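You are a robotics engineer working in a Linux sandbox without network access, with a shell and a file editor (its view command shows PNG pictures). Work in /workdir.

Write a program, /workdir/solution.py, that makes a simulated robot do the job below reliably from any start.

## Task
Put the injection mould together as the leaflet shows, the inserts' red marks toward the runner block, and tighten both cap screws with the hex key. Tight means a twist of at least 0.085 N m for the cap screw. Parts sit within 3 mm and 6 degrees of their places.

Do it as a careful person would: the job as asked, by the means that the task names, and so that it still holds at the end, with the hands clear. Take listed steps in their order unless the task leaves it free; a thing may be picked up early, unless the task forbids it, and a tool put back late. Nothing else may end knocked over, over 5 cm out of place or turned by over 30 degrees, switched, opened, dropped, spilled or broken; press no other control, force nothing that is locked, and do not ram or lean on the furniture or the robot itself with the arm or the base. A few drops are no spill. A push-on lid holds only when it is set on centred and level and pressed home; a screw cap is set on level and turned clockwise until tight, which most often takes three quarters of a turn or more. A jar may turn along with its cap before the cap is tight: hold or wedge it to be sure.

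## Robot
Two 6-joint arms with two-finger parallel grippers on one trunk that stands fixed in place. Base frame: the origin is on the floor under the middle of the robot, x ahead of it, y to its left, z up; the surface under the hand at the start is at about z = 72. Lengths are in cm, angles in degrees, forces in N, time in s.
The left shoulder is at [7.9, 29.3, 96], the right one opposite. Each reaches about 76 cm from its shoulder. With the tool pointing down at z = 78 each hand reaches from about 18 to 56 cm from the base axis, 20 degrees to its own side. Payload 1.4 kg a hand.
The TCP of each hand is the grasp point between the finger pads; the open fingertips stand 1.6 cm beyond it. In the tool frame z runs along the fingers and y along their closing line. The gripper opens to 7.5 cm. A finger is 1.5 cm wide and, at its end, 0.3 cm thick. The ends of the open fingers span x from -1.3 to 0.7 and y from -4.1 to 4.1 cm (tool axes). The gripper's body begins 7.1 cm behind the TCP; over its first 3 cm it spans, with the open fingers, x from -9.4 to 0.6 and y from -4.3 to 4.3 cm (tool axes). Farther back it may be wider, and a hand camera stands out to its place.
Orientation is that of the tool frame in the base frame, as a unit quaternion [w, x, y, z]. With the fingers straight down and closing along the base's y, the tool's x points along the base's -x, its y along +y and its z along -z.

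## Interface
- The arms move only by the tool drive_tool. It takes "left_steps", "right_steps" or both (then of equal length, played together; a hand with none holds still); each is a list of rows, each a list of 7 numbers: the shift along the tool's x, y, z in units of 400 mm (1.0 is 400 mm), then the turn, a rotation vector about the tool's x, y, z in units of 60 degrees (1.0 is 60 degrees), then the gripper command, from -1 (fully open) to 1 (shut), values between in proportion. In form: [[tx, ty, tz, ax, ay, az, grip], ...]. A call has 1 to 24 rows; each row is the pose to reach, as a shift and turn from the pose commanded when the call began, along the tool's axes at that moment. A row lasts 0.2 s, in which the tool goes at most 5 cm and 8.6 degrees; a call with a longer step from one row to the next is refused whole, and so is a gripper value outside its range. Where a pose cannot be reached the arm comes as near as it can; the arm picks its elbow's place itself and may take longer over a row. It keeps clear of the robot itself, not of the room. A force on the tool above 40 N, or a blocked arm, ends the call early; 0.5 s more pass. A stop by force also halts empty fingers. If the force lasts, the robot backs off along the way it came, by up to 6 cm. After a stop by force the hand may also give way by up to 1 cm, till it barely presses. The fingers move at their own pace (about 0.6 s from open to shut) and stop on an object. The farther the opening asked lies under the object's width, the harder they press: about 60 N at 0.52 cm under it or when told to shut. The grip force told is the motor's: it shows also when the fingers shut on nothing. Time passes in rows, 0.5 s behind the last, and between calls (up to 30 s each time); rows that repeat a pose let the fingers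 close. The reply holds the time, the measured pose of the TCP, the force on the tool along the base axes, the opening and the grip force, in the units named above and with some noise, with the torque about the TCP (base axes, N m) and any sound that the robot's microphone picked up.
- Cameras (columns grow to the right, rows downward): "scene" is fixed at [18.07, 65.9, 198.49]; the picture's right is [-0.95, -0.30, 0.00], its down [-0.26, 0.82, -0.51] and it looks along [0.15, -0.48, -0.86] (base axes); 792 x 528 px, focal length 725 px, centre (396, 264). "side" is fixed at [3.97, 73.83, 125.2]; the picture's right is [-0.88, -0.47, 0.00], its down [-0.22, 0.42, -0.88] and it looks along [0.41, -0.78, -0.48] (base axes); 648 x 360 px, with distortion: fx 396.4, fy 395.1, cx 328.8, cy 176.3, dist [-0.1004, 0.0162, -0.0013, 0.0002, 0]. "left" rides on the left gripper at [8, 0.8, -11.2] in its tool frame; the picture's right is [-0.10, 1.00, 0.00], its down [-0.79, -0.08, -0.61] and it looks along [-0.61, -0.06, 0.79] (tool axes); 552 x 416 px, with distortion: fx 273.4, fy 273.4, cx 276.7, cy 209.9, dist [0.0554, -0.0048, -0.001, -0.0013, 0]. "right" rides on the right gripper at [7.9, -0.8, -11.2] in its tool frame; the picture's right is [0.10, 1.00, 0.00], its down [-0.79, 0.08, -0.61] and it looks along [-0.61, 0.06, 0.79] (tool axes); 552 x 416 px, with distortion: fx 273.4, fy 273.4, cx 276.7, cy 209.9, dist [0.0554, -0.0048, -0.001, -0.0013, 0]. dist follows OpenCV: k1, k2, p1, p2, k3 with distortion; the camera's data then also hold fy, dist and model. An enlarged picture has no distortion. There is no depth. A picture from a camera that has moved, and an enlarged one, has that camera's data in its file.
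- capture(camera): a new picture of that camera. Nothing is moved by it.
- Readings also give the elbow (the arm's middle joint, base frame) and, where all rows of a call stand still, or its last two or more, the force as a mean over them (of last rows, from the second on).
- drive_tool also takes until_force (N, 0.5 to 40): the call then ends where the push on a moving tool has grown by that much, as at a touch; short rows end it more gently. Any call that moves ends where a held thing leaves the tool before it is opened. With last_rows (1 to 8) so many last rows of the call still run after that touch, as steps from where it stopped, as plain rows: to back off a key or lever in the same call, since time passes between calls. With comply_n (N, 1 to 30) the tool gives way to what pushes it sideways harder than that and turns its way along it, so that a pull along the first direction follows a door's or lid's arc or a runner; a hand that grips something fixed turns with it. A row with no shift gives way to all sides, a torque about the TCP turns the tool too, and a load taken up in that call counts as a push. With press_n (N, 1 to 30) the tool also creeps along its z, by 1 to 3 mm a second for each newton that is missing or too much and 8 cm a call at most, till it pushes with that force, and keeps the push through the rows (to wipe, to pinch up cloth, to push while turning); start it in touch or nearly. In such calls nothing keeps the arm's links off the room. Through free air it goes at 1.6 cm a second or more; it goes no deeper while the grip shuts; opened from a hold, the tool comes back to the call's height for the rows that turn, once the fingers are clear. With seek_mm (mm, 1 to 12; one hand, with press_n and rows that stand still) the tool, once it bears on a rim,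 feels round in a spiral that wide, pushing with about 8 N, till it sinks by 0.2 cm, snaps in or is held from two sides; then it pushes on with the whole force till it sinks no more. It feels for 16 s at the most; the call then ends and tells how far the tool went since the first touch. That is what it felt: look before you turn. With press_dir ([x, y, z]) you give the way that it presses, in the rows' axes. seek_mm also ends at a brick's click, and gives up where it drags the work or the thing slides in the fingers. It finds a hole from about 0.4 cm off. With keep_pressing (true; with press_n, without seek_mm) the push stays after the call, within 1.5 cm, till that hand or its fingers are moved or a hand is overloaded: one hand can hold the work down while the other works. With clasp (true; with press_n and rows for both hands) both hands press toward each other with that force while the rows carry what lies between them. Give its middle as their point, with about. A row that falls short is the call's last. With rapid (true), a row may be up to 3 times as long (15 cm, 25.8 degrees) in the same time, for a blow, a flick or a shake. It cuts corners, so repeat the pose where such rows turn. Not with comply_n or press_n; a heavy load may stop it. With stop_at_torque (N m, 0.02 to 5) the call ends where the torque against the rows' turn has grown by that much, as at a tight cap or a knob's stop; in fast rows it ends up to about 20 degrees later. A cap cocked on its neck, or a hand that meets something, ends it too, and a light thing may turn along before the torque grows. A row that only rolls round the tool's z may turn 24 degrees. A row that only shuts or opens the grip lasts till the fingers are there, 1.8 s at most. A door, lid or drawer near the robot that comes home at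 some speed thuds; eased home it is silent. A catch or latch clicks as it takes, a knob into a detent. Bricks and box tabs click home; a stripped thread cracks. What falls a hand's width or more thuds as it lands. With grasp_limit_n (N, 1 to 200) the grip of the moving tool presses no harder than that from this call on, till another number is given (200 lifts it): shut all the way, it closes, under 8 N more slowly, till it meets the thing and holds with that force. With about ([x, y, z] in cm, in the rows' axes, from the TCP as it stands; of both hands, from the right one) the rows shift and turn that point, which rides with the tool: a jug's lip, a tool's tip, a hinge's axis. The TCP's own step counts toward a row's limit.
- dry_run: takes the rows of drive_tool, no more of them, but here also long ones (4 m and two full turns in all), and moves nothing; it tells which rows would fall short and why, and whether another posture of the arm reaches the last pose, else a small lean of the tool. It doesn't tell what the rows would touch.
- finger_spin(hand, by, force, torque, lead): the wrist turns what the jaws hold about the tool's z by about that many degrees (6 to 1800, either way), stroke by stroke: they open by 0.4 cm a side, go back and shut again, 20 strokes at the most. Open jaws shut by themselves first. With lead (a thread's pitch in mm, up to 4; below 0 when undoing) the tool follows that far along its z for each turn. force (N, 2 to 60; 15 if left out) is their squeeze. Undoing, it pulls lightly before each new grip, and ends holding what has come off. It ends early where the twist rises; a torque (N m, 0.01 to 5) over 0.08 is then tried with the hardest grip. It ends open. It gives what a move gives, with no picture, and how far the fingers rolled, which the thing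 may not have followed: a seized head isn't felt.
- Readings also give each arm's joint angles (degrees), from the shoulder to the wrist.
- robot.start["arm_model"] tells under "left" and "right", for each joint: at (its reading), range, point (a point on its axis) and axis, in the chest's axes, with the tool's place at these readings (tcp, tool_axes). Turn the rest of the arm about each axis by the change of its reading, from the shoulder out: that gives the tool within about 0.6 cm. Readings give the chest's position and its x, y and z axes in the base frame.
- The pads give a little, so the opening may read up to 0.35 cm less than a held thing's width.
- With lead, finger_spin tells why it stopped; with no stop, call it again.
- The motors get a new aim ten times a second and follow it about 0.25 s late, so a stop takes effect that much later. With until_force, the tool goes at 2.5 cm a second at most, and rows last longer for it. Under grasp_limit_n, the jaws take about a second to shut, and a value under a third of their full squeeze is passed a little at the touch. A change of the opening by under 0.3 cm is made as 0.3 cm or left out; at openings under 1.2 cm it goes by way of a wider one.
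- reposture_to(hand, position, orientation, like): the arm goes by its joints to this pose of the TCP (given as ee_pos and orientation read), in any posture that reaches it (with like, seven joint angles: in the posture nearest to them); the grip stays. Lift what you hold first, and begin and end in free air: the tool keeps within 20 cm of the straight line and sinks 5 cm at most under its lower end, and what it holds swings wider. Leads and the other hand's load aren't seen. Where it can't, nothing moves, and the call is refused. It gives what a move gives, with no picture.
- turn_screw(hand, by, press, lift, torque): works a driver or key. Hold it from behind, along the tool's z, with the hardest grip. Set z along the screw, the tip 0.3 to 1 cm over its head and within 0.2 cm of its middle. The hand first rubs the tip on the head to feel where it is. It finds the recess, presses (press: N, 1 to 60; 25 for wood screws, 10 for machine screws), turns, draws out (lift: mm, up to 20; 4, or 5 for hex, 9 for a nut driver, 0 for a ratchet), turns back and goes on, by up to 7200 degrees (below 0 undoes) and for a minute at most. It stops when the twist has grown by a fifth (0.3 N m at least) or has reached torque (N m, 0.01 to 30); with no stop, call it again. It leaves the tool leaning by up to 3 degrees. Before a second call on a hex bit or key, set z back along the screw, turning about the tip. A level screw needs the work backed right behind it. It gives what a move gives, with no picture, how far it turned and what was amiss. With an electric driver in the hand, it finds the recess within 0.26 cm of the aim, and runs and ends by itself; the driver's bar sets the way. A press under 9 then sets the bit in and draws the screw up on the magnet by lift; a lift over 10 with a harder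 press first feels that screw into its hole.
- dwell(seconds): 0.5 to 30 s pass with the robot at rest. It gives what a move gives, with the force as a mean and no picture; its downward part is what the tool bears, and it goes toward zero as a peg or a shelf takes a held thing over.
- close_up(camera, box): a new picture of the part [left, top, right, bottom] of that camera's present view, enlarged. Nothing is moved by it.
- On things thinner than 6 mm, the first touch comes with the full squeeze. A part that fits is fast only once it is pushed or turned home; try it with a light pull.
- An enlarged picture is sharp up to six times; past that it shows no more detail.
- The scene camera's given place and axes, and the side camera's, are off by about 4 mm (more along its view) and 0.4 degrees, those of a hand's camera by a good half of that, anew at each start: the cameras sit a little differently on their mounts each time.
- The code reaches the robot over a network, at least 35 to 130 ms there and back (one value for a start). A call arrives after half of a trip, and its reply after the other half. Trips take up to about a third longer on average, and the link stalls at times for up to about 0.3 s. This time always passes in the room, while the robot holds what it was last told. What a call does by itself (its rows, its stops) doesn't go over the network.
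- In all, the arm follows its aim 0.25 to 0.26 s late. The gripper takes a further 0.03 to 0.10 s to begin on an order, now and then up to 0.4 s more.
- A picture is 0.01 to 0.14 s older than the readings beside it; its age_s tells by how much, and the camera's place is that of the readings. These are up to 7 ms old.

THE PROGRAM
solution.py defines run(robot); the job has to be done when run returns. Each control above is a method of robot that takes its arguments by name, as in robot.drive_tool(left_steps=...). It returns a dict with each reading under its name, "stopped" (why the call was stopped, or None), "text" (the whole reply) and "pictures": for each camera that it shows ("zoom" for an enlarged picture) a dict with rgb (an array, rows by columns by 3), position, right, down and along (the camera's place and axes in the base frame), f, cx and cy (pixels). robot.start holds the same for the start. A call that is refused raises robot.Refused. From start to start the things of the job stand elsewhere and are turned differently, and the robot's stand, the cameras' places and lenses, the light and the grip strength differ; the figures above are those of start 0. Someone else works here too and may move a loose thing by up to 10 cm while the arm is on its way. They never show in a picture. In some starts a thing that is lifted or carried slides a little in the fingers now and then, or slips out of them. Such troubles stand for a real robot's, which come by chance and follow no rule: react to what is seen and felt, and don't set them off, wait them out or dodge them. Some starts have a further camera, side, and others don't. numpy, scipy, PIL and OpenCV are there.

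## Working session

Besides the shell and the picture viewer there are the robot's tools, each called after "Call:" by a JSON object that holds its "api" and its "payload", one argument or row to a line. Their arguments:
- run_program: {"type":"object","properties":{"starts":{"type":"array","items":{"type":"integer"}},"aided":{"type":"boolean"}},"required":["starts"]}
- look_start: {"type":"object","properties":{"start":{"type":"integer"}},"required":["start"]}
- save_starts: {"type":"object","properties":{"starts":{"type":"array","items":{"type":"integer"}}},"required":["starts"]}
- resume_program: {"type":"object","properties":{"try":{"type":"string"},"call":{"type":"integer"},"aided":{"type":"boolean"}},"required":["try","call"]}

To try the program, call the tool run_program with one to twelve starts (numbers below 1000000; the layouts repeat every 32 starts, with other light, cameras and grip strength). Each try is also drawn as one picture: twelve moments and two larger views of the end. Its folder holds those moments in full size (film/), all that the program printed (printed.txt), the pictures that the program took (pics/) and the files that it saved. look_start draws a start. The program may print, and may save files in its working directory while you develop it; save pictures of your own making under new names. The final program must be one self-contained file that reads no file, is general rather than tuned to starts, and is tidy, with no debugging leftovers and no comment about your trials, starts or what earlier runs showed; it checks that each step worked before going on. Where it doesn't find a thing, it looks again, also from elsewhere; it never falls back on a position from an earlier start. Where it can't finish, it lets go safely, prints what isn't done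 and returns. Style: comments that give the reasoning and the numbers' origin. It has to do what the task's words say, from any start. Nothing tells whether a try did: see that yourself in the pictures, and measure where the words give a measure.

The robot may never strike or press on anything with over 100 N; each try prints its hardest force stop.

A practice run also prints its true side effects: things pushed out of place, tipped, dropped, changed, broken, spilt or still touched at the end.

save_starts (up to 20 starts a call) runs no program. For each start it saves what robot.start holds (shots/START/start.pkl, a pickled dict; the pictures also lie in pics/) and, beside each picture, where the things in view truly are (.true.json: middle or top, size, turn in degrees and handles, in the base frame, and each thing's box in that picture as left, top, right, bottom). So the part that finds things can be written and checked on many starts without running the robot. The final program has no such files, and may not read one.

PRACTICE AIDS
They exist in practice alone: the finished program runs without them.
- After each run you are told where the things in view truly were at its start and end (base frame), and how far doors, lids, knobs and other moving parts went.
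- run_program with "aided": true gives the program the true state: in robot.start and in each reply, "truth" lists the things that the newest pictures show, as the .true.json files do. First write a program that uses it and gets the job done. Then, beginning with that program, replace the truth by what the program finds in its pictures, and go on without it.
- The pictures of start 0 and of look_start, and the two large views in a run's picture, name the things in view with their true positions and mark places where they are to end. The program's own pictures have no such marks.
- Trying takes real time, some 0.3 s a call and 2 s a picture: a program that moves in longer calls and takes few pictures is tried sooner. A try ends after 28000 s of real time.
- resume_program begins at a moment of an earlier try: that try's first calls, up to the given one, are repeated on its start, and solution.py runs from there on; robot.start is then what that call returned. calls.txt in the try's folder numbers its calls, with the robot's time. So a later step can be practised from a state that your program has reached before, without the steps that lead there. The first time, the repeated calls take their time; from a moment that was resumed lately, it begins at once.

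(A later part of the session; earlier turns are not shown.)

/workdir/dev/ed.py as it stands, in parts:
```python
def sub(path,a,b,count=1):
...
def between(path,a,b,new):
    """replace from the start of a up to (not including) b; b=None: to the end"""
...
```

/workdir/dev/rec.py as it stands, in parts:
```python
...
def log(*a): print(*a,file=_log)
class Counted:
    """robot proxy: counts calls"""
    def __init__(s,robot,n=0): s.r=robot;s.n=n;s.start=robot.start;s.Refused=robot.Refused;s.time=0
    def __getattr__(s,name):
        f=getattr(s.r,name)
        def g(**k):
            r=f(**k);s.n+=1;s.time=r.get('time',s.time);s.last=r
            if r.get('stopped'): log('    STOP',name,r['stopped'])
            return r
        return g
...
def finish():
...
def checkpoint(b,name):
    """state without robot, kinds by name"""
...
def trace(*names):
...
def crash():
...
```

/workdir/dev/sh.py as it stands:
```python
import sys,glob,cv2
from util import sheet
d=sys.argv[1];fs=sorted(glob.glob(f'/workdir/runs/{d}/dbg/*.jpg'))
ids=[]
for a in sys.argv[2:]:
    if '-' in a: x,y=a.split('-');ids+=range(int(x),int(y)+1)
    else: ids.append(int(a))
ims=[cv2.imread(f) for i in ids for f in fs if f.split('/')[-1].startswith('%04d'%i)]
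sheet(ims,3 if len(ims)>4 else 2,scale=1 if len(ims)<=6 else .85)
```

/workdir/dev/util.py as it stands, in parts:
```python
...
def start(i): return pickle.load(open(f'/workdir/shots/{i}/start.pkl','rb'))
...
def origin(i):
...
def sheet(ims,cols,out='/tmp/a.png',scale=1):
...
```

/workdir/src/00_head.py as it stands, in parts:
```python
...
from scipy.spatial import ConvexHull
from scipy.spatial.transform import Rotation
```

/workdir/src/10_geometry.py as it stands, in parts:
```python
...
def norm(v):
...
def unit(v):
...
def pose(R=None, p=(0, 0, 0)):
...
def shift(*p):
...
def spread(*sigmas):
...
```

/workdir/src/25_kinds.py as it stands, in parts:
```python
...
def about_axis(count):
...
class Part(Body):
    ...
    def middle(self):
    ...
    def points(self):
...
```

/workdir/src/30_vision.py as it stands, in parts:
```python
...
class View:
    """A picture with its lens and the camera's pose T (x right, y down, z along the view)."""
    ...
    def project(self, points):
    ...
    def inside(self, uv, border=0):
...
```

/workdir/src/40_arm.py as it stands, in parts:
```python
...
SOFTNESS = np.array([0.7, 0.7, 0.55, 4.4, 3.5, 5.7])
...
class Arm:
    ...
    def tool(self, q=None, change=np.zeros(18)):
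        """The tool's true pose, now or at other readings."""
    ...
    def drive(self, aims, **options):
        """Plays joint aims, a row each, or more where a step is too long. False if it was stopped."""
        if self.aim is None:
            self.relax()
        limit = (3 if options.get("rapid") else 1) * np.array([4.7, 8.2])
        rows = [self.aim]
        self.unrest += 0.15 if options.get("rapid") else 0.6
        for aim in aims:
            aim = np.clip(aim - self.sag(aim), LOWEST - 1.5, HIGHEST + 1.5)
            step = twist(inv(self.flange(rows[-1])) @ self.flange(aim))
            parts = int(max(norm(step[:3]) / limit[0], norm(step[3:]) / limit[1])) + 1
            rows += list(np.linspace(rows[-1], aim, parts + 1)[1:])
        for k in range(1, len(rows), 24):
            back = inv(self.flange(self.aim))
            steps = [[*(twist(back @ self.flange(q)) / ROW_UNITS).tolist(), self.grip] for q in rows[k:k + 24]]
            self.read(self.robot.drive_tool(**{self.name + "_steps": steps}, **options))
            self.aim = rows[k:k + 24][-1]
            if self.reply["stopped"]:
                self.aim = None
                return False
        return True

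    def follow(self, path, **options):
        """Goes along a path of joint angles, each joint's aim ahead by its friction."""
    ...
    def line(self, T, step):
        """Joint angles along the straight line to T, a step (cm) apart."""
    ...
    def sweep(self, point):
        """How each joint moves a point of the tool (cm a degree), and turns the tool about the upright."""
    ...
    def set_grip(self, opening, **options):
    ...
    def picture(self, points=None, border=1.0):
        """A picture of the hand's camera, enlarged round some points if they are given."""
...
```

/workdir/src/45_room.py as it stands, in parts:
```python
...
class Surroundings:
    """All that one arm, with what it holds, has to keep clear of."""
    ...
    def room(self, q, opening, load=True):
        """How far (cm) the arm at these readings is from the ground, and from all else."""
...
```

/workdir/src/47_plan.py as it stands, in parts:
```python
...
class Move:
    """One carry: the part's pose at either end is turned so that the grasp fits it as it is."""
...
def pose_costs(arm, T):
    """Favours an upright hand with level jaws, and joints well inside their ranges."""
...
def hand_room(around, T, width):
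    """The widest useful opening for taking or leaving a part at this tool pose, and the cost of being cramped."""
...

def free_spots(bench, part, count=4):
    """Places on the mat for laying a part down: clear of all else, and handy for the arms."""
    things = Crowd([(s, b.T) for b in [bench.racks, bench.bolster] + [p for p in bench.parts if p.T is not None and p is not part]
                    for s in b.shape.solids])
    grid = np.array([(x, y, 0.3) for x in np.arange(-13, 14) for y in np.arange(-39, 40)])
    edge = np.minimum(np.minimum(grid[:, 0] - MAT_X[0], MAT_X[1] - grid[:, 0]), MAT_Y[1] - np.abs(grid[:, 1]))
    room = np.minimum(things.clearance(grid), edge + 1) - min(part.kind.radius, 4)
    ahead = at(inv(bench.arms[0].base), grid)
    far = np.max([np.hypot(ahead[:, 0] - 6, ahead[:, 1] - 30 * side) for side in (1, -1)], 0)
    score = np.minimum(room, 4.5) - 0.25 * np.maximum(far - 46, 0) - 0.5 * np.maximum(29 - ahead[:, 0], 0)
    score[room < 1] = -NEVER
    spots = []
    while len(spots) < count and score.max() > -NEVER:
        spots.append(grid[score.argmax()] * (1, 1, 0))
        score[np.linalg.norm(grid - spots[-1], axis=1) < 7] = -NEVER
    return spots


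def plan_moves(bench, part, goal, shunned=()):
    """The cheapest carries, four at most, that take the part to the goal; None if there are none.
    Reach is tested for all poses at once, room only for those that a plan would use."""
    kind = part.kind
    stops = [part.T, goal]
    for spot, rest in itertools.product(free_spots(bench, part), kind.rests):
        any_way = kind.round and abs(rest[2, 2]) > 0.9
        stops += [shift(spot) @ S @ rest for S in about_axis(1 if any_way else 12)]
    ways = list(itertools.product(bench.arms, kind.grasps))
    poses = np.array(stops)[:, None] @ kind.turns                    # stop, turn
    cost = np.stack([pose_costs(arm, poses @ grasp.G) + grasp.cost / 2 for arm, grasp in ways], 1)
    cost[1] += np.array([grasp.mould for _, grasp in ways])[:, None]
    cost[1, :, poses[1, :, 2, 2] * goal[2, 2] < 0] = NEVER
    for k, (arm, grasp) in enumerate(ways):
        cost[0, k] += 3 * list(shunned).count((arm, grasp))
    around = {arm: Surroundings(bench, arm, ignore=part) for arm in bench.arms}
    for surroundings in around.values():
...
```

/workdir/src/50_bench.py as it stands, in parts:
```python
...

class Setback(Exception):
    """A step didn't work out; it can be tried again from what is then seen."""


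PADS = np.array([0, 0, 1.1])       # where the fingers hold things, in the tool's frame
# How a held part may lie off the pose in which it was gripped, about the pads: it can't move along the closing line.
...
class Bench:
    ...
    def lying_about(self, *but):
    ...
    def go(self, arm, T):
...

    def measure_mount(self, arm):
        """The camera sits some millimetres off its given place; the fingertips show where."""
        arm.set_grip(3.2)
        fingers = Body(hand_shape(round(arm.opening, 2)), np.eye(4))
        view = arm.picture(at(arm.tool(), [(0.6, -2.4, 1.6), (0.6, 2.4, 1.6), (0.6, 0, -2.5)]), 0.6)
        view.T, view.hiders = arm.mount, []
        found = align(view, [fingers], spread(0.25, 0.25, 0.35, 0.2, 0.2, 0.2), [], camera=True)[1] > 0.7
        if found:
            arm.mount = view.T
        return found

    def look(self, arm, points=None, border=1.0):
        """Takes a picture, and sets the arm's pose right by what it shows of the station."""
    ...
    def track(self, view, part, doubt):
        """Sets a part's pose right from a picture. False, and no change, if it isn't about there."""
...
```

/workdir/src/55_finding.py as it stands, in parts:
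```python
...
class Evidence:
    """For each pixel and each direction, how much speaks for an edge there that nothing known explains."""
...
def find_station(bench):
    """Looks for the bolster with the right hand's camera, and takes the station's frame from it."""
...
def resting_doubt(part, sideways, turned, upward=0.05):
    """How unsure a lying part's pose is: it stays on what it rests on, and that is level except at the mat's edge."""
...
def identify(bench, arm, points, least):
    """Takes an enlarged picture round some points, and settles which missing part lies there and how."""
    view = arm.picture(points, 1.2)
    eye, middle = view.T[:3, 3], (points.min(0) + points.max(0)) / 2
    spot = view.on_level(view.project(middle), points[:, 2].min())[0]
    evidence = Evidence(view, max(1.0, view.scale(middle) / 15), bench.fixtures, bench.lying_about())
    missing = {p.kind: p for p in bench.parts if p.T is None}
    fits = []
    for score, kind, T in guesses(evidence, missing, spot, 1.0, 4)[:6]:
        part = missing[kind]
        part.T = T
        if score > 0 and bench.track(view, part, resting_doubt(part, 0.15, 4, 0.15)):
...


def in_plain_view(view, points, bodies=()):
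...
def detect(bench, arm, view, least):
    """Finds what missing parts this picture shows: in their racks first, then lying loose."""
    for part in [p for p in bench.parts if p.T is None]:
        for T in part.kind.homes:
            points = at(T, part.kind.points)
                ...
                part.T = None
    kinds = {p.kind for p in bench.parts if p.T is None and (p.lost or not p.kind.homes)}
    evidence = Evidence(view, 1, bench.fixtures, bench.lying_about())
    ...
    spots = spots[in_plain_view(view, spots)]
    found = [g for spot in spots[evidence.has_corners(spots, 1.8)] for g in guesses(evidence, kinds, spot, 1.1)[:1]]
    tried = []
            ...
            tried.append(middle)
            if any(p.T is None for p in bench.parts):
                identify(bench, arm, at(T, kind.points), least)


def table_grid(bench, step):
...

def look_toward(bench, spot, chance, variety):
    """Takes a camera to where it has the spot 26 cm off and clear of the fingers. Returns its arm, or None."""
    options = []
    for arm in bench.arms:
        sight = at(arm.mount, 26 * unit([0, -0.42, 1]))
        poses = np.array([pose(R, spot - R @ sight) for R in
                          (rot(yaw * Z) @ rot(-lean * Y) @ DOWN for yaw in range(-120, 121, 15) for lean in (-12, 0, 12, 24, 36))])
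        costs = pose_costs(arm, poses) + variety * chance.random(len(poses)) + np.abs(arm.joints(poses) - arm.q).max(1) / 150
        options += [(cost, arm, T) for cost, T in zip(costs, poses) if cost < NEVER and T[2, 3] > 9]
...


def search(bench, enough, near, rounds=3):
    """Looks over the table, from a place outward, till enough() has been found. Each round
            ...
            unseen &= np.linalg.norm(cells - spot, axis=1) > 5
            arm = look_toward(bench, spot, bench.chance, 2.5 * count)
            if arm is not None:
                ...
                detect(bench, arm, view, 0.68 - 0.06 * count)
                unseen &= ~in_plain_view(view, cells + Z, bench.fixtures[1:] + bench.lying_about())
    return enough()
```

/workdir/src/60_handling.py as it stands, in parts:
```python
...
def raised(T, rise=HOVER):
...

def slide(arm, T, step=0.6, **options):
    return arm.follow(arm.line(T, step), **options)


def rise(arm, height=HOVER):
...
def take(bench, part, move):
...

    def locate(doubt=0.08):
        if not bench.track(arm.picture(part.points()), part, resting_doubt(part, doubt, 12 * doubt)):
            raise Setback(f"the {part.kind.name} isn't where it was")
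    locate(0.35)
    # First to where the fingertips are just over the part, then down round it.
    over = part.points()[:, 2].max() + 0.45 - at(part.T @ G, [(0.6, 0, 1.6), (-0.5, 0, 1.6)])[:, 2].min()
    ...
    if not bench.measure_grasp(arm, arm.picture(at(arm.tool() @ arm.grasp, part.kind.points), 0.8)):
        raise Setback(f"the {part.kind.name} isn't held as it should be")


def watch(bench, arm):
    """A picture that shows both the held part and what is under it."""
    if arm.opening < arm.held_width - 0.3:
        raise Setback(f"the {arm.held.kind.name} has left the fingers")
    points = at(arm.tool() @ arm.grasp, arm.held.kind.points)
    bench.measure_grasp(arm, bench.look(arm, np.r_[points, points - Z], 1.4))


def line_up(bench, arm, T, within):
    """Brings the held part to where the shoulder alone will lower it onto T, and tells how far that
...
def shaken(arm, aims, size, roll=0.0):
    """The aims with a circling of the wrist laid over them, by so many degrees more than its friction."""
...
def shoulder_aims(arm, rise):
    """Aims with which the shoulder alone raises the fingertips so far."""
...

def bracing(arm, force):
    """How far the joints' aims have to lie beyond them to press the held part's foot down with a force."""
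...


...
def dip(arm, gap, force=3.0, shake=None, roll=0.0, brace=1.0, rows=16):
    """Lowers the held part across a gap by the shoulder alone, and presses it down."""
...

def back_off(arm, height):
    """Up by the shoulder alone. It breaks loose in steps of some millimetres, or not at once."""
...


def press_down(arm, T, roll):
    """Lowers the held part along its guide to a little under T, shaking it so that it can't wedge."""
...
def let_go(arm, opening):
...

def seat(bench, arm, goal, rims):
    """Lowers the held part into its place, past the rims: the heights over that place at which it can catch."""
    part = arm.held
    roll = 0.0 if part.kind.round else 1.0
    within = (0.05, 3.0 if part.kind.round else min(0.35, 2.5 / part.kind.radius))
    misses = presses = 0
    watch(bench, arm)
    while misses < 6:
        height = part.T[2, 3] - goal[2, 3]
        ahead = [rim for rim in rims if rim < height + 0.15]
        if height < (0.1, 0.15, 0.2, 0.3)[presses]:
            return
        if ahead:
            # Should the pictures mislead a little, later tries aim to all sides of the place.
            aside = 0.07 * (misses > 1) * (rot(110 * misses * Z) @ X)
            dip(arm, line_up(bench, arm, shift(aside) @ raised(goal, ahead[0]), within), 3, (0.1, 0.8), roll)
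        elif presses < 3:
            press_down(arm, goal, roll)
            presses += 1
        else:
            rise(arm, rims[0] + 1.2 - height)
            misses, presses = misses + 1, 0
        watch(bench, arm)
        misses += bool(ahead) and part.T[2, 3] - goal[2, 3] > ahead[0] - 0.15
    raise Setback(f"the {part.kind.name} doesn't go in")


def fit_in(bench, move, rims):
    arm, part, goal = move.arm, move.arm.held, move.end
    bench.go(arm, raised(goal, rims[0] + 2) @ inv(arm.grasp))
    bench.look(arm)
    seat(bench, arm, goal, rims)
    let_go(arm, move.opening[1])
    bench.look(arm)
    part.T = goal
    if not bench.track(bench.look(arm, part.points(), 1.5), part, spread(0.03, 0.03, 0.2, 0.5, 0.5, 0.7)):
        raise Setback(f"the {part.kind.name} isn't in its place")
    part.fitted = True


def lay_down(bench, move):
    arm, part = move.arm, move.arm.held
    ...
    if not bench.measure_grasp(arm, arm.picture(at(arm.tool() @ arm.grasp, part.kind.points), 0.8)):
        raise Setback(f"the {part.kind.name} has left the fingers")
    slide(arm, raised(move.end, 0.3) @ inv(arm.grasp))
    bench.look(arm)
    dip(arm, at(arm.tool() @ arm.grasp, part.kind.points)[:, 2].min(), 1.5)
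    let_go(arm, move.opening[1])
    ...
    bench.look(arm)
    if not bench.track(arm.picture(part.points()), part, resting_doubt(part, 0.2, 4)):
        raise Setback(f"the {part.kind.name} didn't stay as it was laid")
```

View /tmp/a.png

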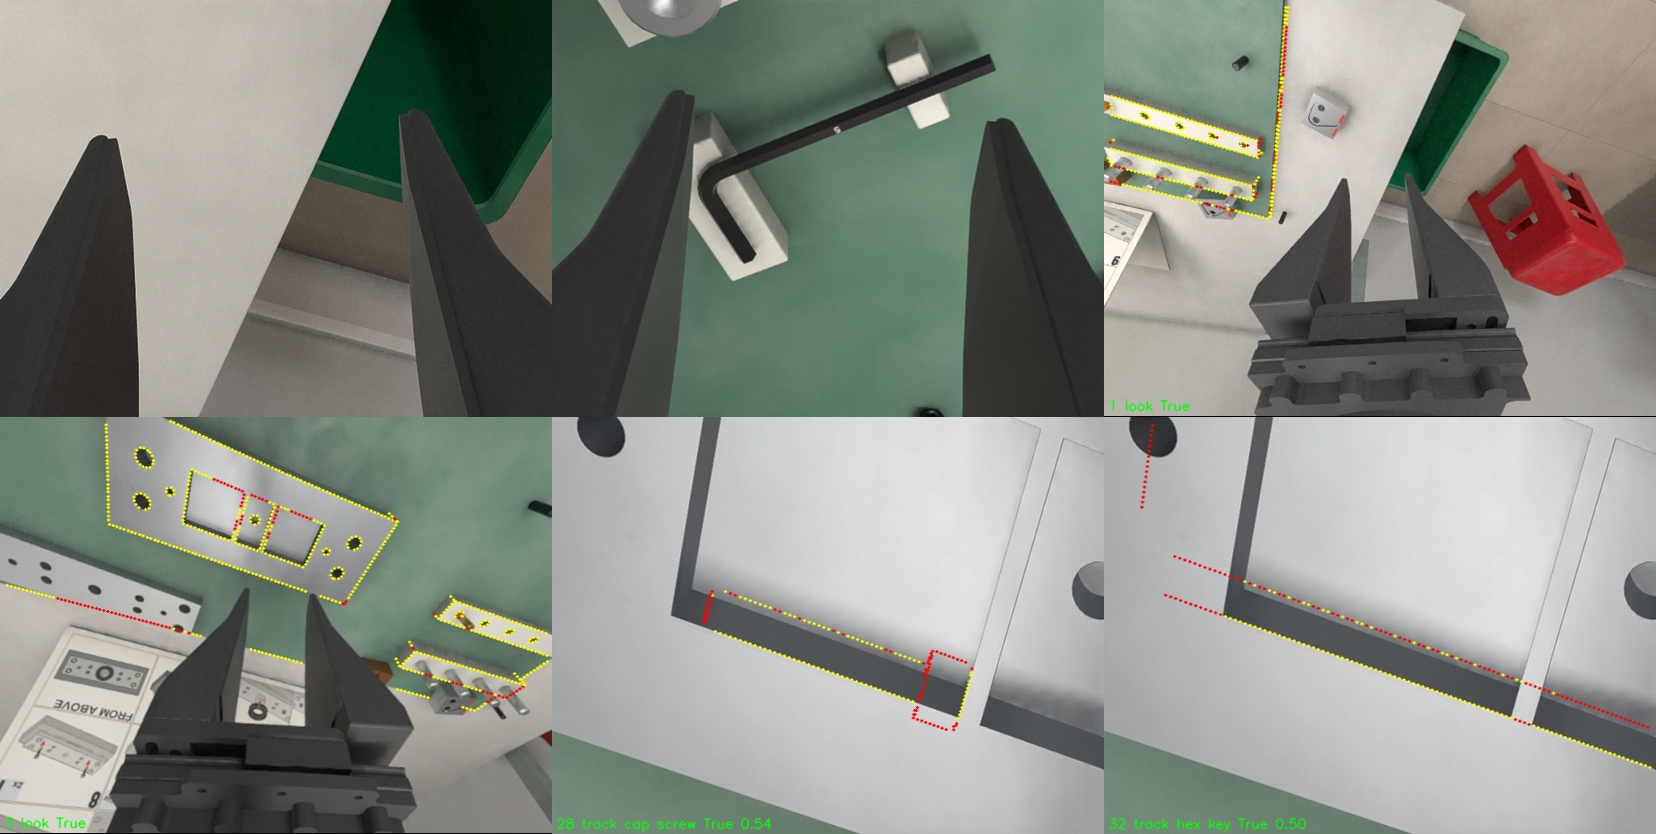

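```bash
cd /workdir && ./p - <<'E'
from ed import *
# ---- arm: a lost load raises
sub('src/40_arm.py',"""            self.aim = rows[k:k + 24][-1]
            if self.reply["stopped"]:
                self.aim = None
                return False
        return True
""","""            self.aim = None if self.reply["stopped"] else rows[k:k + 24][-1]
            if self.held is not None and self.opening < self.held_width - 0.25:
                part, self.held = self.held, None
                part.T = self.tool() @ self.grasp
                raise Setback(f"the {part.kind.name} has slipped out of the fingers")
            if self.aim is None:
                return False
        return True
""")
sub('src/50_bench.py','''class Setback(Exception):
    """A step didn't work out; it can be tried again from what is then seen."""


''','')
sub('src/00_head.py','import Rotation\n','''import Rotation


class Setback(Exception):
    """A step didn't work out; it can be tried again from what is then seen."""
''')
sub('src/50_bench.py','''    def measure_mount(self, arm):
''','''    def missing(self):
        return [p for p in self.parts if p.T is None]

    def measure_mount(self, arm):
''')
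# ---- finding
sub('src/55_finding.py',"    missing = {p.kind: p for p in bench.parts if p.T is None}\n","    missing = {p.kind: p for p in bench.missing() if p.lost or not p.kind.homes}\n")
sub('src/55_finding.py',"    for part in [p for p in bench.parts if p.T is None]:\n","    for part in bench.missing():\n")
between('src/55_finding.py',"    kinds = {p.kind for p in bench.parts if p.T is None and","    found = [g for spot","""    kinds = {p.kind for p in bench.missing() if p.lost or not p.kind.homes}
    evidence = Evidence(view, 1, bench.fixtures, bench.lying_about())
    spots = table_grid(bench, 2.0)
    spots = spots[in_plain_view(view, spots) & ((spots[:, 2] <= 0) | any(p.lost for p in bench.missing()))]
""")
sub('src/55_finding.py',"""            if any(p.T is None for p in bench.parts):
                identify(bench, arm, at(T, kind.points), least)
""","""            if any(p.kind in kinds for p in bench.missing()):
                identify(bench, arm, at(T, kind.points), least)
""")
sub('src/55_finding.py',"def look_toward(bench, spot, chance, variety):","def look_toward(bench, spot, variety, arms):")
sub('src/55_finding.py',"    for arm in bench.arms:\n        sight","    for arm in arms:\n        sight")
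sub('src/55_finding.py',"variety * chance.random","variety * bench.chance.random")
sub('src/55_finding.py',"look_toward(bench, spot, bench.chance, 2.5 * count)","look_toward(bench, spot, 2.5 * count, bench.arms)")
sub('src/55_finding.py',"""bench.fixtures[1:] + bench.lying_about())
    return enough()""","""bench.fixtures[1:] + bench.lying_about())
        for part in bench.missing():
            part.lost = True
    return enough()""")
# ---- plan
sub('src/47_plan.py','''def free_spots(bench, part, count=4):
    """Places on the mat for laying a part down: clear of all else, and handy for the arms."""''','''def stopovers(bench, part, count=4):
    """Poses on the mat for laying a part down: clear of all else, and handy for the arms."""''')
sub('src/47_plan.py',"""[p for p in bench.parts if p.T is not None and p is not part]
                    for s in b.shape.solids])""","""bench.lying_about(part) for s in b.shape.solids])""")
sub('src/47_plan.py',"""    return spots

""","""    return [shift(spot) @ S @ rest for spot, rest in itertools.product(spots, part.kind.rests)
            for S in about_axis(1 if part.kind.round and abs(rest[2, 2]) > 0.9 else 12)]

""")
between('src/47_plan.py',"    stops = [part.T, goal]\n","    ways = list(","    stops = [part.T, goal] + stopovers(bench, part)\n")
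# ---- handling
sub('src/60_handling.py',"""def slide(arm, T, step=0.6, **options):
    return arm.follow(arm.line(T, step), **options)
""","""def slide(arm, T, step=0.6):
    if not arm.follow(arm.line(T, step)):
        raise Setback(f"the {arm.name} arm was stopped: {arm.reply['stopped']}")
""")
sub('src/60_handling.py',"""    def locate(doubt=0.08):
        if not bench.track(arm.picture(part.points()), part, resting_doubt(part, doubt, 12 * doubt)):
            raise Setback(f"the {part.kind.name} isn't where it was")
    locate(0.35)
""","""    def locate(doubt=0.08, upward=0.05):
        if not bench.track(arm.picture(part.points()), part, resting_doubt(part, doubt, 12 * doubt, upward)):
            raise Setback(f"the {part.kind.name} isn't where it was")
    locate(0.35, 0.1)
""")
sub('src/60_handling.py',"""    if arm.opening < arm.held_width - 0.3:
        raise Setback(f"the {arm.held.kind.name} has left the fingers")
""","")
between('src/60_handling.py',"def bracing(","def back_off(",'''def dip(arm, gap, force=2.0, roll=None):
    """Lowers the held part across a gap by the shoulder alone, and presses it down lightly. With a
    roll given, the wrist then circles more and more, so that the part slides round till it drops in."""
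    push = -force * arm.sweep(arm.grasp[:3, 3])[2] / RAD / 100 * SOFTNESS * (0, 1, 1, 1, 1, 0)
    aims = shoulder_aims(arm, -gap - 0.1)
    last = aims[-1] + push
    circles = [] if roll is None else [*shaken(arm, np.tile(last, (16, 1)), np.linspace(0.1, 0.8, 16), roll), last]
    arm.drive([*aims[:3], last, *circles])


''')
between('src/60_handling.py',"def seat(","def lay_down(",'''def seat(bench, arm, goal, rims):
    """Lowers the held part into its place, past the rims: the heights over that place at which it can catch."""
    part = arm.held
    roll = 0.0 if part.kind.round else 1.0
    within = (0.05, 3.0 if part.kind.round else min(0.35, 2.5 / part.kind.radius))
    misses, presses, aside = 0, 0, np.zeros(3)
    watch(bench, arm)
    while misses < 7:
        height = part.T[2, 3] - goal[2, 3]
        ahead = [rim for rim in rims if rim < height + 0.15]
        if height < (0.1, 0.15, 0.25, rims[-1] - 0.35)[presses]:
            return
        if ahead:
            dip(arm, line_up(bench, arm, shift(aside) @ raised(goal, ahead[0]), within), roll=roll)
        elif presses < 3:
            press_down(arm, goal, roll)
            presses += 1
        else:
            rise(arm, rims[0] + 1.2 - height)
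            misses, presses = misses + 1, 0
        watch(bench, arm)
        if ahead and part.T[2, 3] - goal[2, 3] > ahead[0] - 0.15:
            # The next try aims against the miss, and a little round about in case the pictures mislead.
            misses += 1
            missed = (part.T[:3, 3] - goal[:3, 3] - aside) * (1, 1, 0)
            aside = -0.6 * unit(missed) * min(norm(missed), 0.15) + 0.06 * (misses > 1) * (rot(110 * misses * Z) @ X)
    raise Setback(f"the {part.kind.name} doesn't go in")


def fit_in(bench, move, rims):
    arm, part, goal = move.arm, move.arm.held, move.end
    bench.go(arm, raised(goal, rims[0] + 2) @ inv(arm.grasp))
    bench.look(arm)
    seat(bench, arm, goal, rims)
    let_go(arm, move.opening[1])
    bench.look(arm)
    part.T = goal
    seen = bench.track(bench.look(arm, part.points(), 1.5), part, spread(0.03, 0.03, 0.2, 0.5, 0.5, 0.7))
    if not seen or norm(part.T[:3, 3] - goal[:3, 3]) > 0.25:
        raise Setback(f"the {part.kind.name} isn't in its place")
    part.fitted = True


''')
sub('src/60_handling.py',"""        raise Setback(f"the {part.kind.name} has left the fingers")
    slide""","""        raise Setback(f"the {part.kind.name} isn't held as it should be")
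    slide""")
sub('src/60_handling.py',"[:, 2].min(), 1.5)","[:, 2].min(), 1.5)")
between('src/60_handling.py',"""    if not bench.track(arm.picture(part.points()), part, resting_doubt(part, 0.2, 4)):""",None,'''    if not bench.track(arm.picture(part.points()), part, resting_doubt(part, 0.2, 4)) or part.match < 0.65:
        raise Setback(f"the {part.kind.name} didn't stay as it was laid")


def put_aside(bench, move):
    """Lays the held part down on the mat, wherever the grasp that it is in allows."""
    arm, part = move.arm, move.arm.held
    poses = (np.array(stopovers(bench, part, 8))[:, None] @ part.kind.turns).reshape(-1, 4, 4)
    costs, around = pose_costs(arm, poses @ move.grasp.G), Surroundings(bench, arm)
    for k in np.argsort(costs)[:60]:
        cramped, opening = hand_room(around, poses[k] @ move.grasp.G, move.grasp.width)
        if costs[k] + cramped < NEVER:
            return lay_down(bench, Move(arm, move.grasp, move.begin, poses[k], (opening, opening), False))
    raise Setback(f"there is no room for laying the {part.kind.name} down")
''')
open('/workdir/src/70_job.py','w').write('''# ---------------------------------------------------------------- the job

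# The leaflet's steps: the kind of part, its place, and the heights over that at which it can catch on the way in.
STEPS = ([(BRASS, shift(0, 0, 0.5), [1.1]), (RUNNER, pose(rot(90 * Z), (0, 0, POCKET_FLOOR)), [2.3, 1.2])]
         + [(INSERT, pose(rot(90 * side * Z), (0, 3.6 * side, POCKET_FLOOR)), [1.2]) for side in (-1, 1)]
         + [(CORE, shift(*hole, 2.6), [1.2]) for hole in CORE_HOLES]
         + [(PILLAR, shift(*hole, HOLE_FLOOR), [2.4]) for hole in PILLAR_HOLES]
         + [(PLATE, shift(0, 0, INSERT_TOP), [2.0, 1.2])]
         + [(BUSH, shift(0, 0, INSERT_TOP), [1.4]), (RING, shift(0, 0, PLATE_TOP), [1.4])])


def get_ready(bench):
    """Finds the station, measures each hand's camera against the plain mat, and looks the table over."""
    find_station(bench)
    for arm in bench.arms[::-1]:
        for count in range(4):
            if look_toward(bench, np.array([-6.0, 15 * arm.side, 0]), 2.5 * count, [arm]):
                measured = bench.measure_mount(arm)
                if bench.look(arm).located and measured:
                    break
    search(bench, lambda: not bench.missing(), np.zeros(3))


def recover(bench, part, move):
    """After a setback: frees the hand, and finds out anew where the part is."""
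    arm = move.arm
    if arm.held is not None:
        try:
            rise(arm)
            return put_aside(bench, move)
        except Setback as setback:
            print(setback)
    if arm.held is not None:
        arm.follow(arm.line(raised(arm.tool(), -15), 0.6), until_force=8)
        arm.held = None
    arm.set_grip(max(move.opening))
    if min(Surroundings(bench, arm, ignore=part).room(arm.q, arm.opening)) < 2.5:
        rise(arm)
    near, part.T, part.lost = part.middle() * (1, 1, 0), None, True
    detect(bench, arm, bench.look(arm), 0.68)
    search(bench, lambda: all(p.kind is not part.kind for p in bench.missing()), near)


def assemble(bench, kind, goal, rims):
    """Brings a part of this kind to its place, by way of the mat if it needs another hand or grasp."""
    shunned = []
    for _ in range(12):
        loose = [p for p in bench.lying_about() if p.kind is kind and not p.fitted]
        if not loose and not search(bench, lambda: any(p.kind is kind and not p.fitted for p in bench.lying_about()), goal[:3, 3]):
            raise Setback(f"no {kind.name} is to be found")
        loose = [p for p in bench.lying_about() if p.kind is kind and not p.fitted]
        plans = [(moves, p) for p in loose for moves in [plan_moves(bench, p, goal, shunned)] if moves]
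        if not plans:
            raise Setback(f"the {kind.name} is out of reach")
        (move, *_), part = min(plans, key=lambda plan: len(plan[0]))
        try:
            take(bench, part, move)
            if move.last:
                return fit_in(bench, move, rims)
            lay_down(bench, move)
        except Setback as setback:
            print(setback)
            shunned.append((move.arm, move.grasp))
            recover(bench, part, move)
    raise Setback(f"the {kind.name} couldn't be fitted")
''')
# dev: prints go to the log too
sub('dev/rec.py',"class Counted:","""EVENTS=[]
def _print(*a): log('PRINT',*a);EVENTS.append(' '.join(map(str,a)))
lib.print=_print
class Counted:""")
E
cat > solution.py <<'E'
import sys; sys.path.insert(0,'/workdir/dev')
import rec;from rec import *
rec.trace('detect','identify','look_toward','find_station','take','fit_in','lay_down','line_up','dip','back_off','press_down','let_go','recover','search');from rec import *
def run(robot):
    b=Bench(Counted(robot));out=''
    try:
        get_ready(b);out+=f'ready {b.robot.time} cpu {time.process_time():.0f} missing {[p.kind.name for p in b.missing()]};'
        for p in b.lying_about(): log('PART',p.kind.name,p.middle(),p.T[:3,2])
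        checkpoint(b,'ready')
        for k,step in enumerate(STEPS[:13]):
            t=b.robot.time;log('STEP',k,step[0].name);assemble(b,*step);out+=f' {step[0].name[:4]} {b.robot.time-t:.0f}';checkpoint(b,str(k))
    except Setback as e: out+=f' SETBACK {e}'
    except Exception: out+=crash()
    finally: finish();print(out,EVENTS)
E
```

```text
(no output)
```

Call:
{"api": "run_program", "payload": {
  "starts": [0],
  "aided": true
}}

```text
start 0: the program ran to its end; ended at 458 s after 444 calls; force stops 0; side effects: none; picture: runs/018_start0/film.png
truly, at the start (base frame, cm): guide pillar middle [49.0, 24.5, 76.0], turned -90.0 degrees; guide pillar middle [49.0, 20.0, 76.0], turned -90.0 degrees; guide pillar middle [49.0, 15.5, 76.0], turned -90.0 degrees; guide pillar middle [49.0, 11.0, 76.0], turned -90.0 degrees; brass sprue pin middle [41.5, 10.6, 74.9], turned -90.0 degrees; runner block middle [53.2, 7.0, 74.0], turned -175.0 degrees; cavity insert middle [34.0, 34.3, 73.2], turned -102.0 degrees; cavity insert middle [54.4, 21.2, 74.0], turned -73.0 degrees; core pin middle [30.2, 8.7, 74.1], turned 115.0 degrees; core pin middle [54.7, 30.9, 73.3], turned -41.0 degrees; core pin middle [31.3, 25.0, 74.1], turned -170.0 degrees; core pin middle [22.0, 5.7, 73.3], turned 125.0 degrees; mould plate middle [52.6, -28.0, 73.5], turned 85.0 degrees; sprue bush middle [32.0, -45.0, 75.4], turned -90.0 degrees; locating ring middle [28.1, -63.5, 72.5], turned 159.0 degrees; cap screw middle [54.1, -47.0, 73.2], turned 37.0 degrees
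truly, at the end (base frame, cm): guide pillar middle [49.0, 24.5, 76.0], turned -90.0 degrees; guide pillar middle [49.0, 20.0, 76.0], turned -90.0 degrees; guide pillar middle [49.0, 15.5, 76.0], turned -90.0 degrees; guide pillar middle [49.0, 11.0, 76.0], turned -90.0 degrees; brass sprue pin middle [39.5, -14.5, 75.0], turned -45.0 degrees; runner block middle [53.2, 7.0, 74.0], turned -175.0 degrees; cavity insert middle [34.0, 34.3, 73.2], turned -102.0 degrees; cavity insert middle [54.4, 21.2, 74.0], turned -73.0 degrees; core pin middle [30.2, 8.7, 74.1], turned 115.0 degrees; core pin middle [54.7, 30.9, 73.3], turned -41.0 degrees; core pin middle [31.3, 25.0, 74.1], turned -170.0 degrees; core pin middle [22.0, 5.7, 73.3], turned 125.0 degrees; mould plate middle [52.6, -28.0, 73.5], turned 85.0 degrees; cap screw middle [54.1, -47.0, 73.2], turned 37.0 degrees; cap screw middle [23.0, -38.3, 72.8], turned 142.0 degrees; mould bolster middle [39.5, -14.5, 74.2], turned -90.0 degrees
ready 363.0 cpu 44 missing []; bras 42 SETBACK the runner block is out of reach ["the runner block isn't where it was", "the runner block isn't where it was", "the runner block isn't where it was"]
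```

```bash
cd /workdir && grep -E "^PART|^STEP|PRINT" runs/018_start0/log.txt | cut -c1-150; grep -c look_toward runs/018_start0/log.txt; grep -E "^  look #" runs/018_start0/log.txt | head -40 | cut -c1-60; sed -n '/STEP 1/,$p' runs/018_start0/log.txt | grep -v "follow" | head -30 | cut -c1-150
```

```text
PART brass sprue pin [ 2.02 25.14  2.08] [0. 0. 1.]
PART runner block [-20.51   2.97   1.3 ] [ 0.77  0.64 -0.  ]
PART cavity insert [14.75 21.67  1.19] [ 0.   -0.01 -1.  ]
PART cavity insert [14.88 35.7   1.19] [0. 0. 1.]
PART core pin [15.2  45.14  0.37] [0. 0. 1.]
PART core pin [-17.45  20.24   0.4 ] [0.   0.01 1.  ]
PART core pin [-8.11 39.6   1.19] [-0. -0.  1.]
PART core pin [-9.29 23.37  1.2 ] [ 0. -0.  1.]
PART guide pillar [ 9.52 25.33  3.08] [ 0. -0.  1.]
PART guide pillar [ 9.52 29.78  3.05] [ 0. -0.  1.]
PART guide pillar [ 9.51 34.3   3.08] [ 0.   -0.01  1.  ]
PART guide pillar [ 9.49 39.02  3.17] [0.01 0.   1.  ]
PART mould plate [ 13.07 -13.47   0.7 ] [ 0.   -0.01  1.  ]
PART cap screw [-16.51 -23.8    0.23] [-0.62 -0.72 -0.31]
PART cap screw [ 14.54 -32.45   0.37] [-0.8   0.6   0.08]
PART sprue bush [ -7.5  -30.55   2.58] [-0.  0.  1.]
PART locating ring [-11.55 -48.96  -0.26] [ 0. -0.  1.]
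PART hex key [  0.82 -29.05   2.15] [-0.   -1.    0.09]
STEP 0 brass sprue pin
STEP 1 runner block
PRINT the runner block isn't where it was
PRINT the runner block isn't where it was
PRINT the runner block isn't where it was
51
  look #1 right t=14.8 ok=True 556/593 [-0.34  0.33 -0.36 -0
  look #2 left t=26.8 ok=True 541/578 [ 1.14  0.15  0.14  1.
  look #3 right t=39.0 ok=True 540/640 [ 0.14  0.13  0.17 -0
  look #18 right t=44.7 ok=True 420/446 [-0.21 -0.01  0.   -
  look #56 right t=49.8 ok=True 128/152 [ 0.45  0.05  0.14 -
  look #117 right t=56.1 ok=True 179/179 [-0.04  0.06 -0.05 
  look #156 right t=60.8 ok=True 664/681 [-0.18  0.03 -0.22 
  look #201 left t=70.7 ok=True 544/565 [ 0.04 -0.11 -0.07  
  look #222 right t=81.4 ok=True 454/499 [ 0.13 -0.01  0.05 
  look #296 right t=88.0 ok=True 233/235 [-0.08 -0.02  0.2  
  look #298 right t=90.7 ok=True 262/264 [ 0.06  0.12 -0.03 
  look #319 right t=94.1 ok=True 452/503 [-0.04 -0.06 -0.03 
  look #328 left t=105.7 ok=True 203/219 [ 0.26 -0.37 -0.07 
  look #347 left t=111.3 ok=True 409/437 [-0.32  0.06 -0.25 
  look #353 right t=118.8 ok=True 476/520 [-0.09 -0.05 -0.06
  look #358 right t=121.8 ok=True 397/415 [ 0.01  0.02 -0.05
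  look #359 right t=126.1 ok=True 143/143 [ 0.17  0.07  0.11
  look #373 right t=132.0 ok=True 238/287 [-0.08 -0.03 -0.07
  look #401 right t=137.4 ok=True 509/536 [-0.25  0.02 -0.08
  look #431 right t=142.8 ok=True 496/520 [ 0.16 -0.09  0.04
  look #464 right t=150.6 ok=True 76/78 [ 0.36  0.24  0.17 -
  look #465 left t=162.8 ok=True 453/515 [-0.01 -0.18  0.   
  look #466 left t=169.6 ok=True 247/258 [ 0.13  0.03 -0.07 
  look #467 right t=177.1 ok=True 368/385 [-0.13 -0.16 -0.02
  look #510 right t=182.7 ok=True 126/127 [-0.08 -0.04  0.09
  look #540 right t=186.6 ok=True 548/576 [-0.05  0.09 -0.14
  look #550 right t=189.1 ok=True 445/460 [ 0.08 -0.08  0.01
  look #560 left t=199.8 ok=True 398/414 [0.24 0.17 0.08 0.0
  look #578 right t=210.9 ok=True 241/246 [-0.05  0.06  0.15
  look #600 left t=222.5 ok=True 212/217 [-0.07  0.06 -0.06 
  look #611 right t=233.3 ok=True 291/295 [-0.02  0.02 -0.17
  look #621 right t=237.5 ok=True 485/524 [ 0.05 -0.02  0.11
  look #624 right t=240.2 ok=True 483/507 [-0.08 -0.08 -0.  
  look #625 right t=243.2 ok=True 157/159 [0.08 0.01 0.04 0.
  look #646 right t=247.8 ok=True 280/287 [-0.18  0.17 -0.12
  look #691 left t=259.2 ok=True 143/145 [ 0.04  0.1  -0.04 
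  look #713 right t=270.4 ok=True 165/167 [ 0.2  -0.12  0.17
  look #738 left t=281.4 ok=True 228/230 [-0.35 -0.06  0.09 
  look #758 right t=292.7 ok=True 418/469 [-0.02 -0.03 -0.07
  look #774 left t=300.6 ok=True 272/276 [ 0.05 -0.08 -0.14 
STEP 1 runner block
> take runner block
  look #991 left t=418.1 ok=True 216/219 [-0.18 -0.16 -0.04  0.24 -0.07 -0.07]
  track #992 runner block False 0.07/178 [0. 0. 0. 0. 0. 0.]
PRINT the runner block isn't where it was
> recover runner block
  look #993 left t=421.1 ok=True 260/267 [-0.11 -0.01  0.03 -0.02 -0.1  -0.03]
> detect
> identify
  track #994 runner block True 0.64/271 [-0.15 -0.02  0.03 -0.74  7.34 -0.  ]
  track #995 runner block True 0.64/271 [-0.   -0.   -0.   -0.    0.01 -0.  ]
  track #996 runner block True 0.51/344 [-0.07 -0.02 -0.01 -4.85 -0.71 -1.52]
  track #997 runner block True 0.53/352 [-0.03  0.03  0.   -0.    0.01 -1.18]
> identify
  track #998 runner block True 0.51/306 [ 0.03 -0.13  0.   -4.91 -0.73 -0.31]
  track #999 runner block True 0.51/307 [ 0.04 -0.03 -0.   -0.01 -0.01 -0.66]
  track #1000 runner block True 0.55/345 [-0.21 -0.07  0.03 -0.71  7.35  0.38]
  track #1001 runner block True 0.55/348 [-0.   -0.01 -0.    0.    0.01  0.07]
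> identify
  track #1002 runner block True 0.50/300 [ 0.01 -0.09  0.02 -4.9  -0.71 -0.1 ]
  track #1003 runner block True 0.50/305 [-0.   -0.   -0.   -0.01 -0.01  0.01]
  track #1004 runner block True 0.53/401 [-0.08  0.13  0.01 -0.74  7.33 -0.27]
  track #1005 runner block True 0.54/345 [ 0.01  0.01  0.01  0.    0.01 -0.02]
> identify
  track #1006 runner block True 0.55/286 [-0.    0.01 -0.09 -0.14  0.67  0.01]
  track #1007 runner block True 0.55/288 [ 0.    0.   -0.   -0.    0.03  0.01]
  track #1008 runner block True 0.60/307 [ 0.14  0.02  0.01  0.79 -7.15  0.01]
  track #1009 runner block True 0.60/302 [ 0.1  -0.07 -0.    0.   -0.04 -0.55]
  track #1010 runner block False 0.44/277 [0. 0. 0. 0. 0. 0.]
  track #1011 runner block True 0.57/225 [ 0.05 -0.09 -0.01 -0.42 -0.21  0.03]
```

```bash
cd /workdir && grep -E "runner block True 0.[6-9]|insert True 0.[6-9]|hex key True 0.[6-9]" runs/018_start0/log.txt | head -40 | cut -c1-50 | paste - - ; ./p dev/sh.py 018_start0 991-994
```

```text
  track #48 runner block True 0.76/173 [-0.21 -0.0	  track #49 runner block True 0.75/174 [ 0.  0. -0
  track #55 runner block True 0.77/62 [-0.  0. -0.	  track #57 cavity insert True 0.95/298 [ 0.39 -0.
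  track #58 cavity insert True 0.95/301 [-0.02  0.	  track #59 cavity insert True 0.68/333 [ 0.35  0.
  track #60 cavity insert True 0.67/417 [-0.01 -0.	  track #61 cavity insert True 0.64/302 [-0.38 -0.
  track #62 cavity insert True 0.65/385 [ 0.02  0.	  track #63 cavity insert True 0.65/338 [-0.25  0.
  track #64 cavity insert True 0.61/344 [ 0.02  0.	  track #67 cavity insert True 0.70/175 [ 0.02 -0.
  track #68 cavity insert True 0.68/177 [ 0.01 -0.	  track #69 cavity insert True 0.72/190 [-0.14 -0.
  track #70 cavity insert True 0.70/177 [ 0.01 -0.	  track #71 cavity insert True 0.69/177 [-0.   -0.
  track #72 cavity insert True 0.68/177 [-0.   -0.	  track #73 cavity insert True 0.69/177 [-0.02 -0.
  track #74 cavity insert True 0.70/176 [-0.01  0.	  track #297 hex key True 0.94/281 [-0.04  0.12  0
  track #994 runner block True 0.64/271 [-0.15 -0.	  track #995 runner block True 0.64/271 [-0.   -0.
  track #1008 runner block True 0.60/307 [ 0.14  0	  track #1009 runner block True 0.60/302 [ 0.1  -0
  track #1015 runner block True 0.60/288 [ 0.13  0	  track #1016 runner block True 0.60/292 [ 0.01 -0
  track #1033 runner block True 0.60/309 [ 0.14  0	  track #1034 runner block True 0.60/315 [ 0.   -0
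  track #1043 runner block True 0.62/143 [ 0.07 -0	  track #1044 runner block True 0.62/145 [ 0.   -0
  track #1045 runner block True 0.70/151 [-0.11 -0	  track #1046 runner block True 0.71/150 [-0.01 -0
  track #1060 runner block True 0.62/396 [-0.52 -0	  track #1071 runner block True 0.60/436 [-0.46 -0
  track #1077 runner block True 0.65/351 [ 0.55 -0	  track #1079 runner block True 0.65/440 [-0.51 -0
  track #1081 runner block True 0.61/382 [-0.14  0	  track #1082 runner block True 0.61/381 [-0.01  0
  track #1086 runner block True 0.72/396 [-0.52 -0	  track #1088 runner block True 0.63/344 [ 0.32 -0
```

View /tmp/a.png

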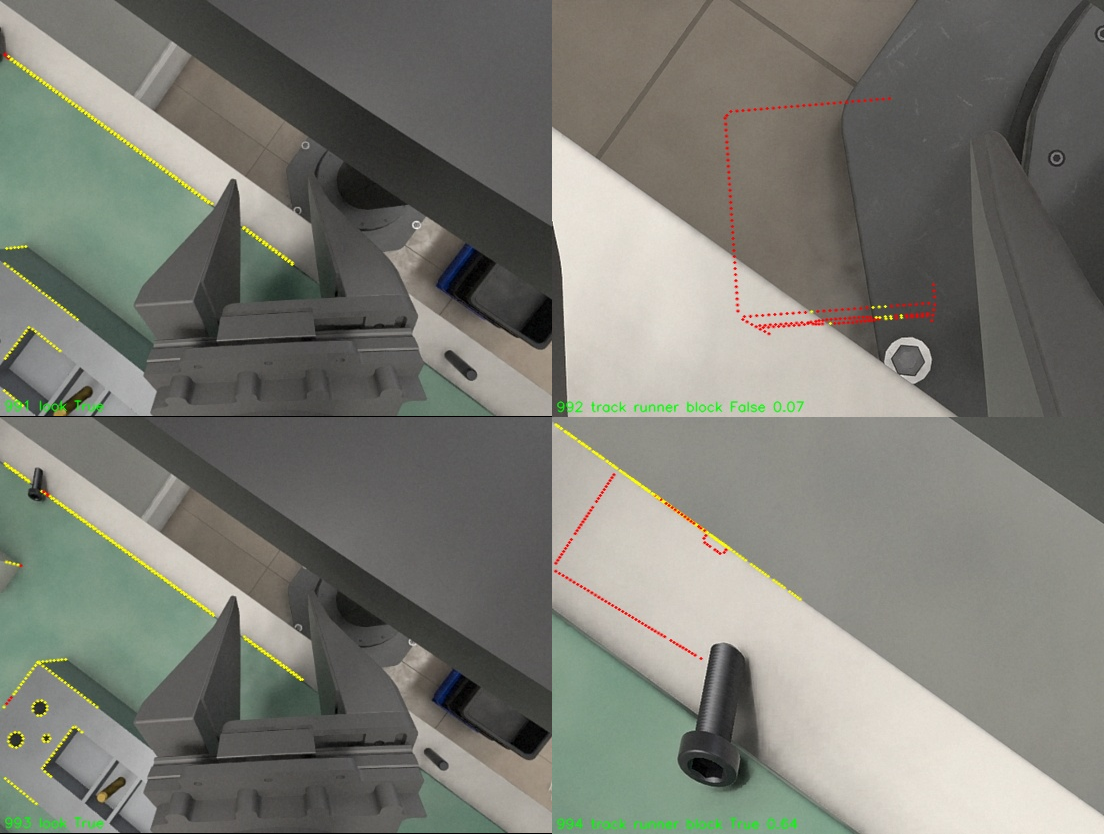

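```bash
cd /workdir && ./p - <<'E'
from lib import *
# colours by kind in the scene pictures of all layouts
import collections
C=collections.defaultdict(list);ims=[]
for i in range(32):
    s=start(i);v=View(s['pictures']['scene']);O=origin(i)+[0,0,72.8]
    tr=json.load(open(glob.glob(f'/workdir/shots/{i}/pics/*scene.true.json')[0]))['things']
    for t in tr:
        if t['name'] in('runner block','cavity insert','mould plate','sprue bush'):
            uv=v.project(np.array(t['centre'])+[0,0,.5])[0]
            if v.inside(uv,5):
                u,w=uv.astype(int);C[t['name']].append(np.median(v.rgb[w-3:w+4,u-3:u+4].reshape(-1,3),0))
    for n,p in(('mat',(-10,0,0)),('table',(0,-50,-.8))):
        uv=v.project(O+p)[0]
        if v.inside(uv,5):u,w=uv.astype(int);C[n].append(np.median(v.rgb[w-3:w+4,u-3:u+4].reshape(-1,3),0))
    if i%3==0:
        uv=v.project(O)[0].astype(int);a=np.clip(uv-[260,130],0,None);ims.append(v.rgb[a[1]:a[1]+260,a[0]:a[0]+520,::-1])
for k,c in C.items():
    c=np.array(c);w=(c[:,0]-c[:,2])/(c[:,0]+c[:,2]);g=(c[:,1]-(c[:,0]+c[:,2])/2)/c.mean(1)
    print(k,len(c),'bright',np.percentile(c.mean(1),[0,10,50,90,100]),'warm',np.percentile(w,[0,10,50,90,100]),'green',np.percentile(g,[0,10,50,90,100]))
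sheet(ims[:9],3)
E
```

```text
runner block 32 bright [ 39.67  71.87 120.5  181.3  232.67] warm [-0.05  0.22  0.41  0.47  0.59] green [-0.15 -0.13 -0.08  0.02  0.17]
cavity insert 63 bright [ 51.67  97.67 192.33 254.93 255.  ] warm [-0.11 -0.05 -0.01  0.02  0.05] green [-0.04 -0.    0.01  0.03  0.09]
mould plate 32 bright [ 34.33  91.33 157.83 184.1  205.  ] warm [-0.15 -0.07 -0.03  0.01  0.03] green [-0.01  0.    0.02  0.04  0.09]
sprue bush 32 bright [ 17.    55.2  118.83 154.6  191.  ] warm [-0.13 -0.06 -0.02  0.02  0.05] green [0.   0.01 0.03 0.09 0.17]
mat 32 bright [ 67.33  90.8  107.33 126.07 145.67] warm [-0.19 -0.14 -0.09 -0.04 -0.03] green [0.17 0.2  0.22 0.25 0.28]
table 31 bright [ 30.33  46.   160.33 188.67 229.67] warm [-0.08 -0.04  0.01  0.04  0.08] green [-0.02  0.    0.02  0.04  0.05]
```

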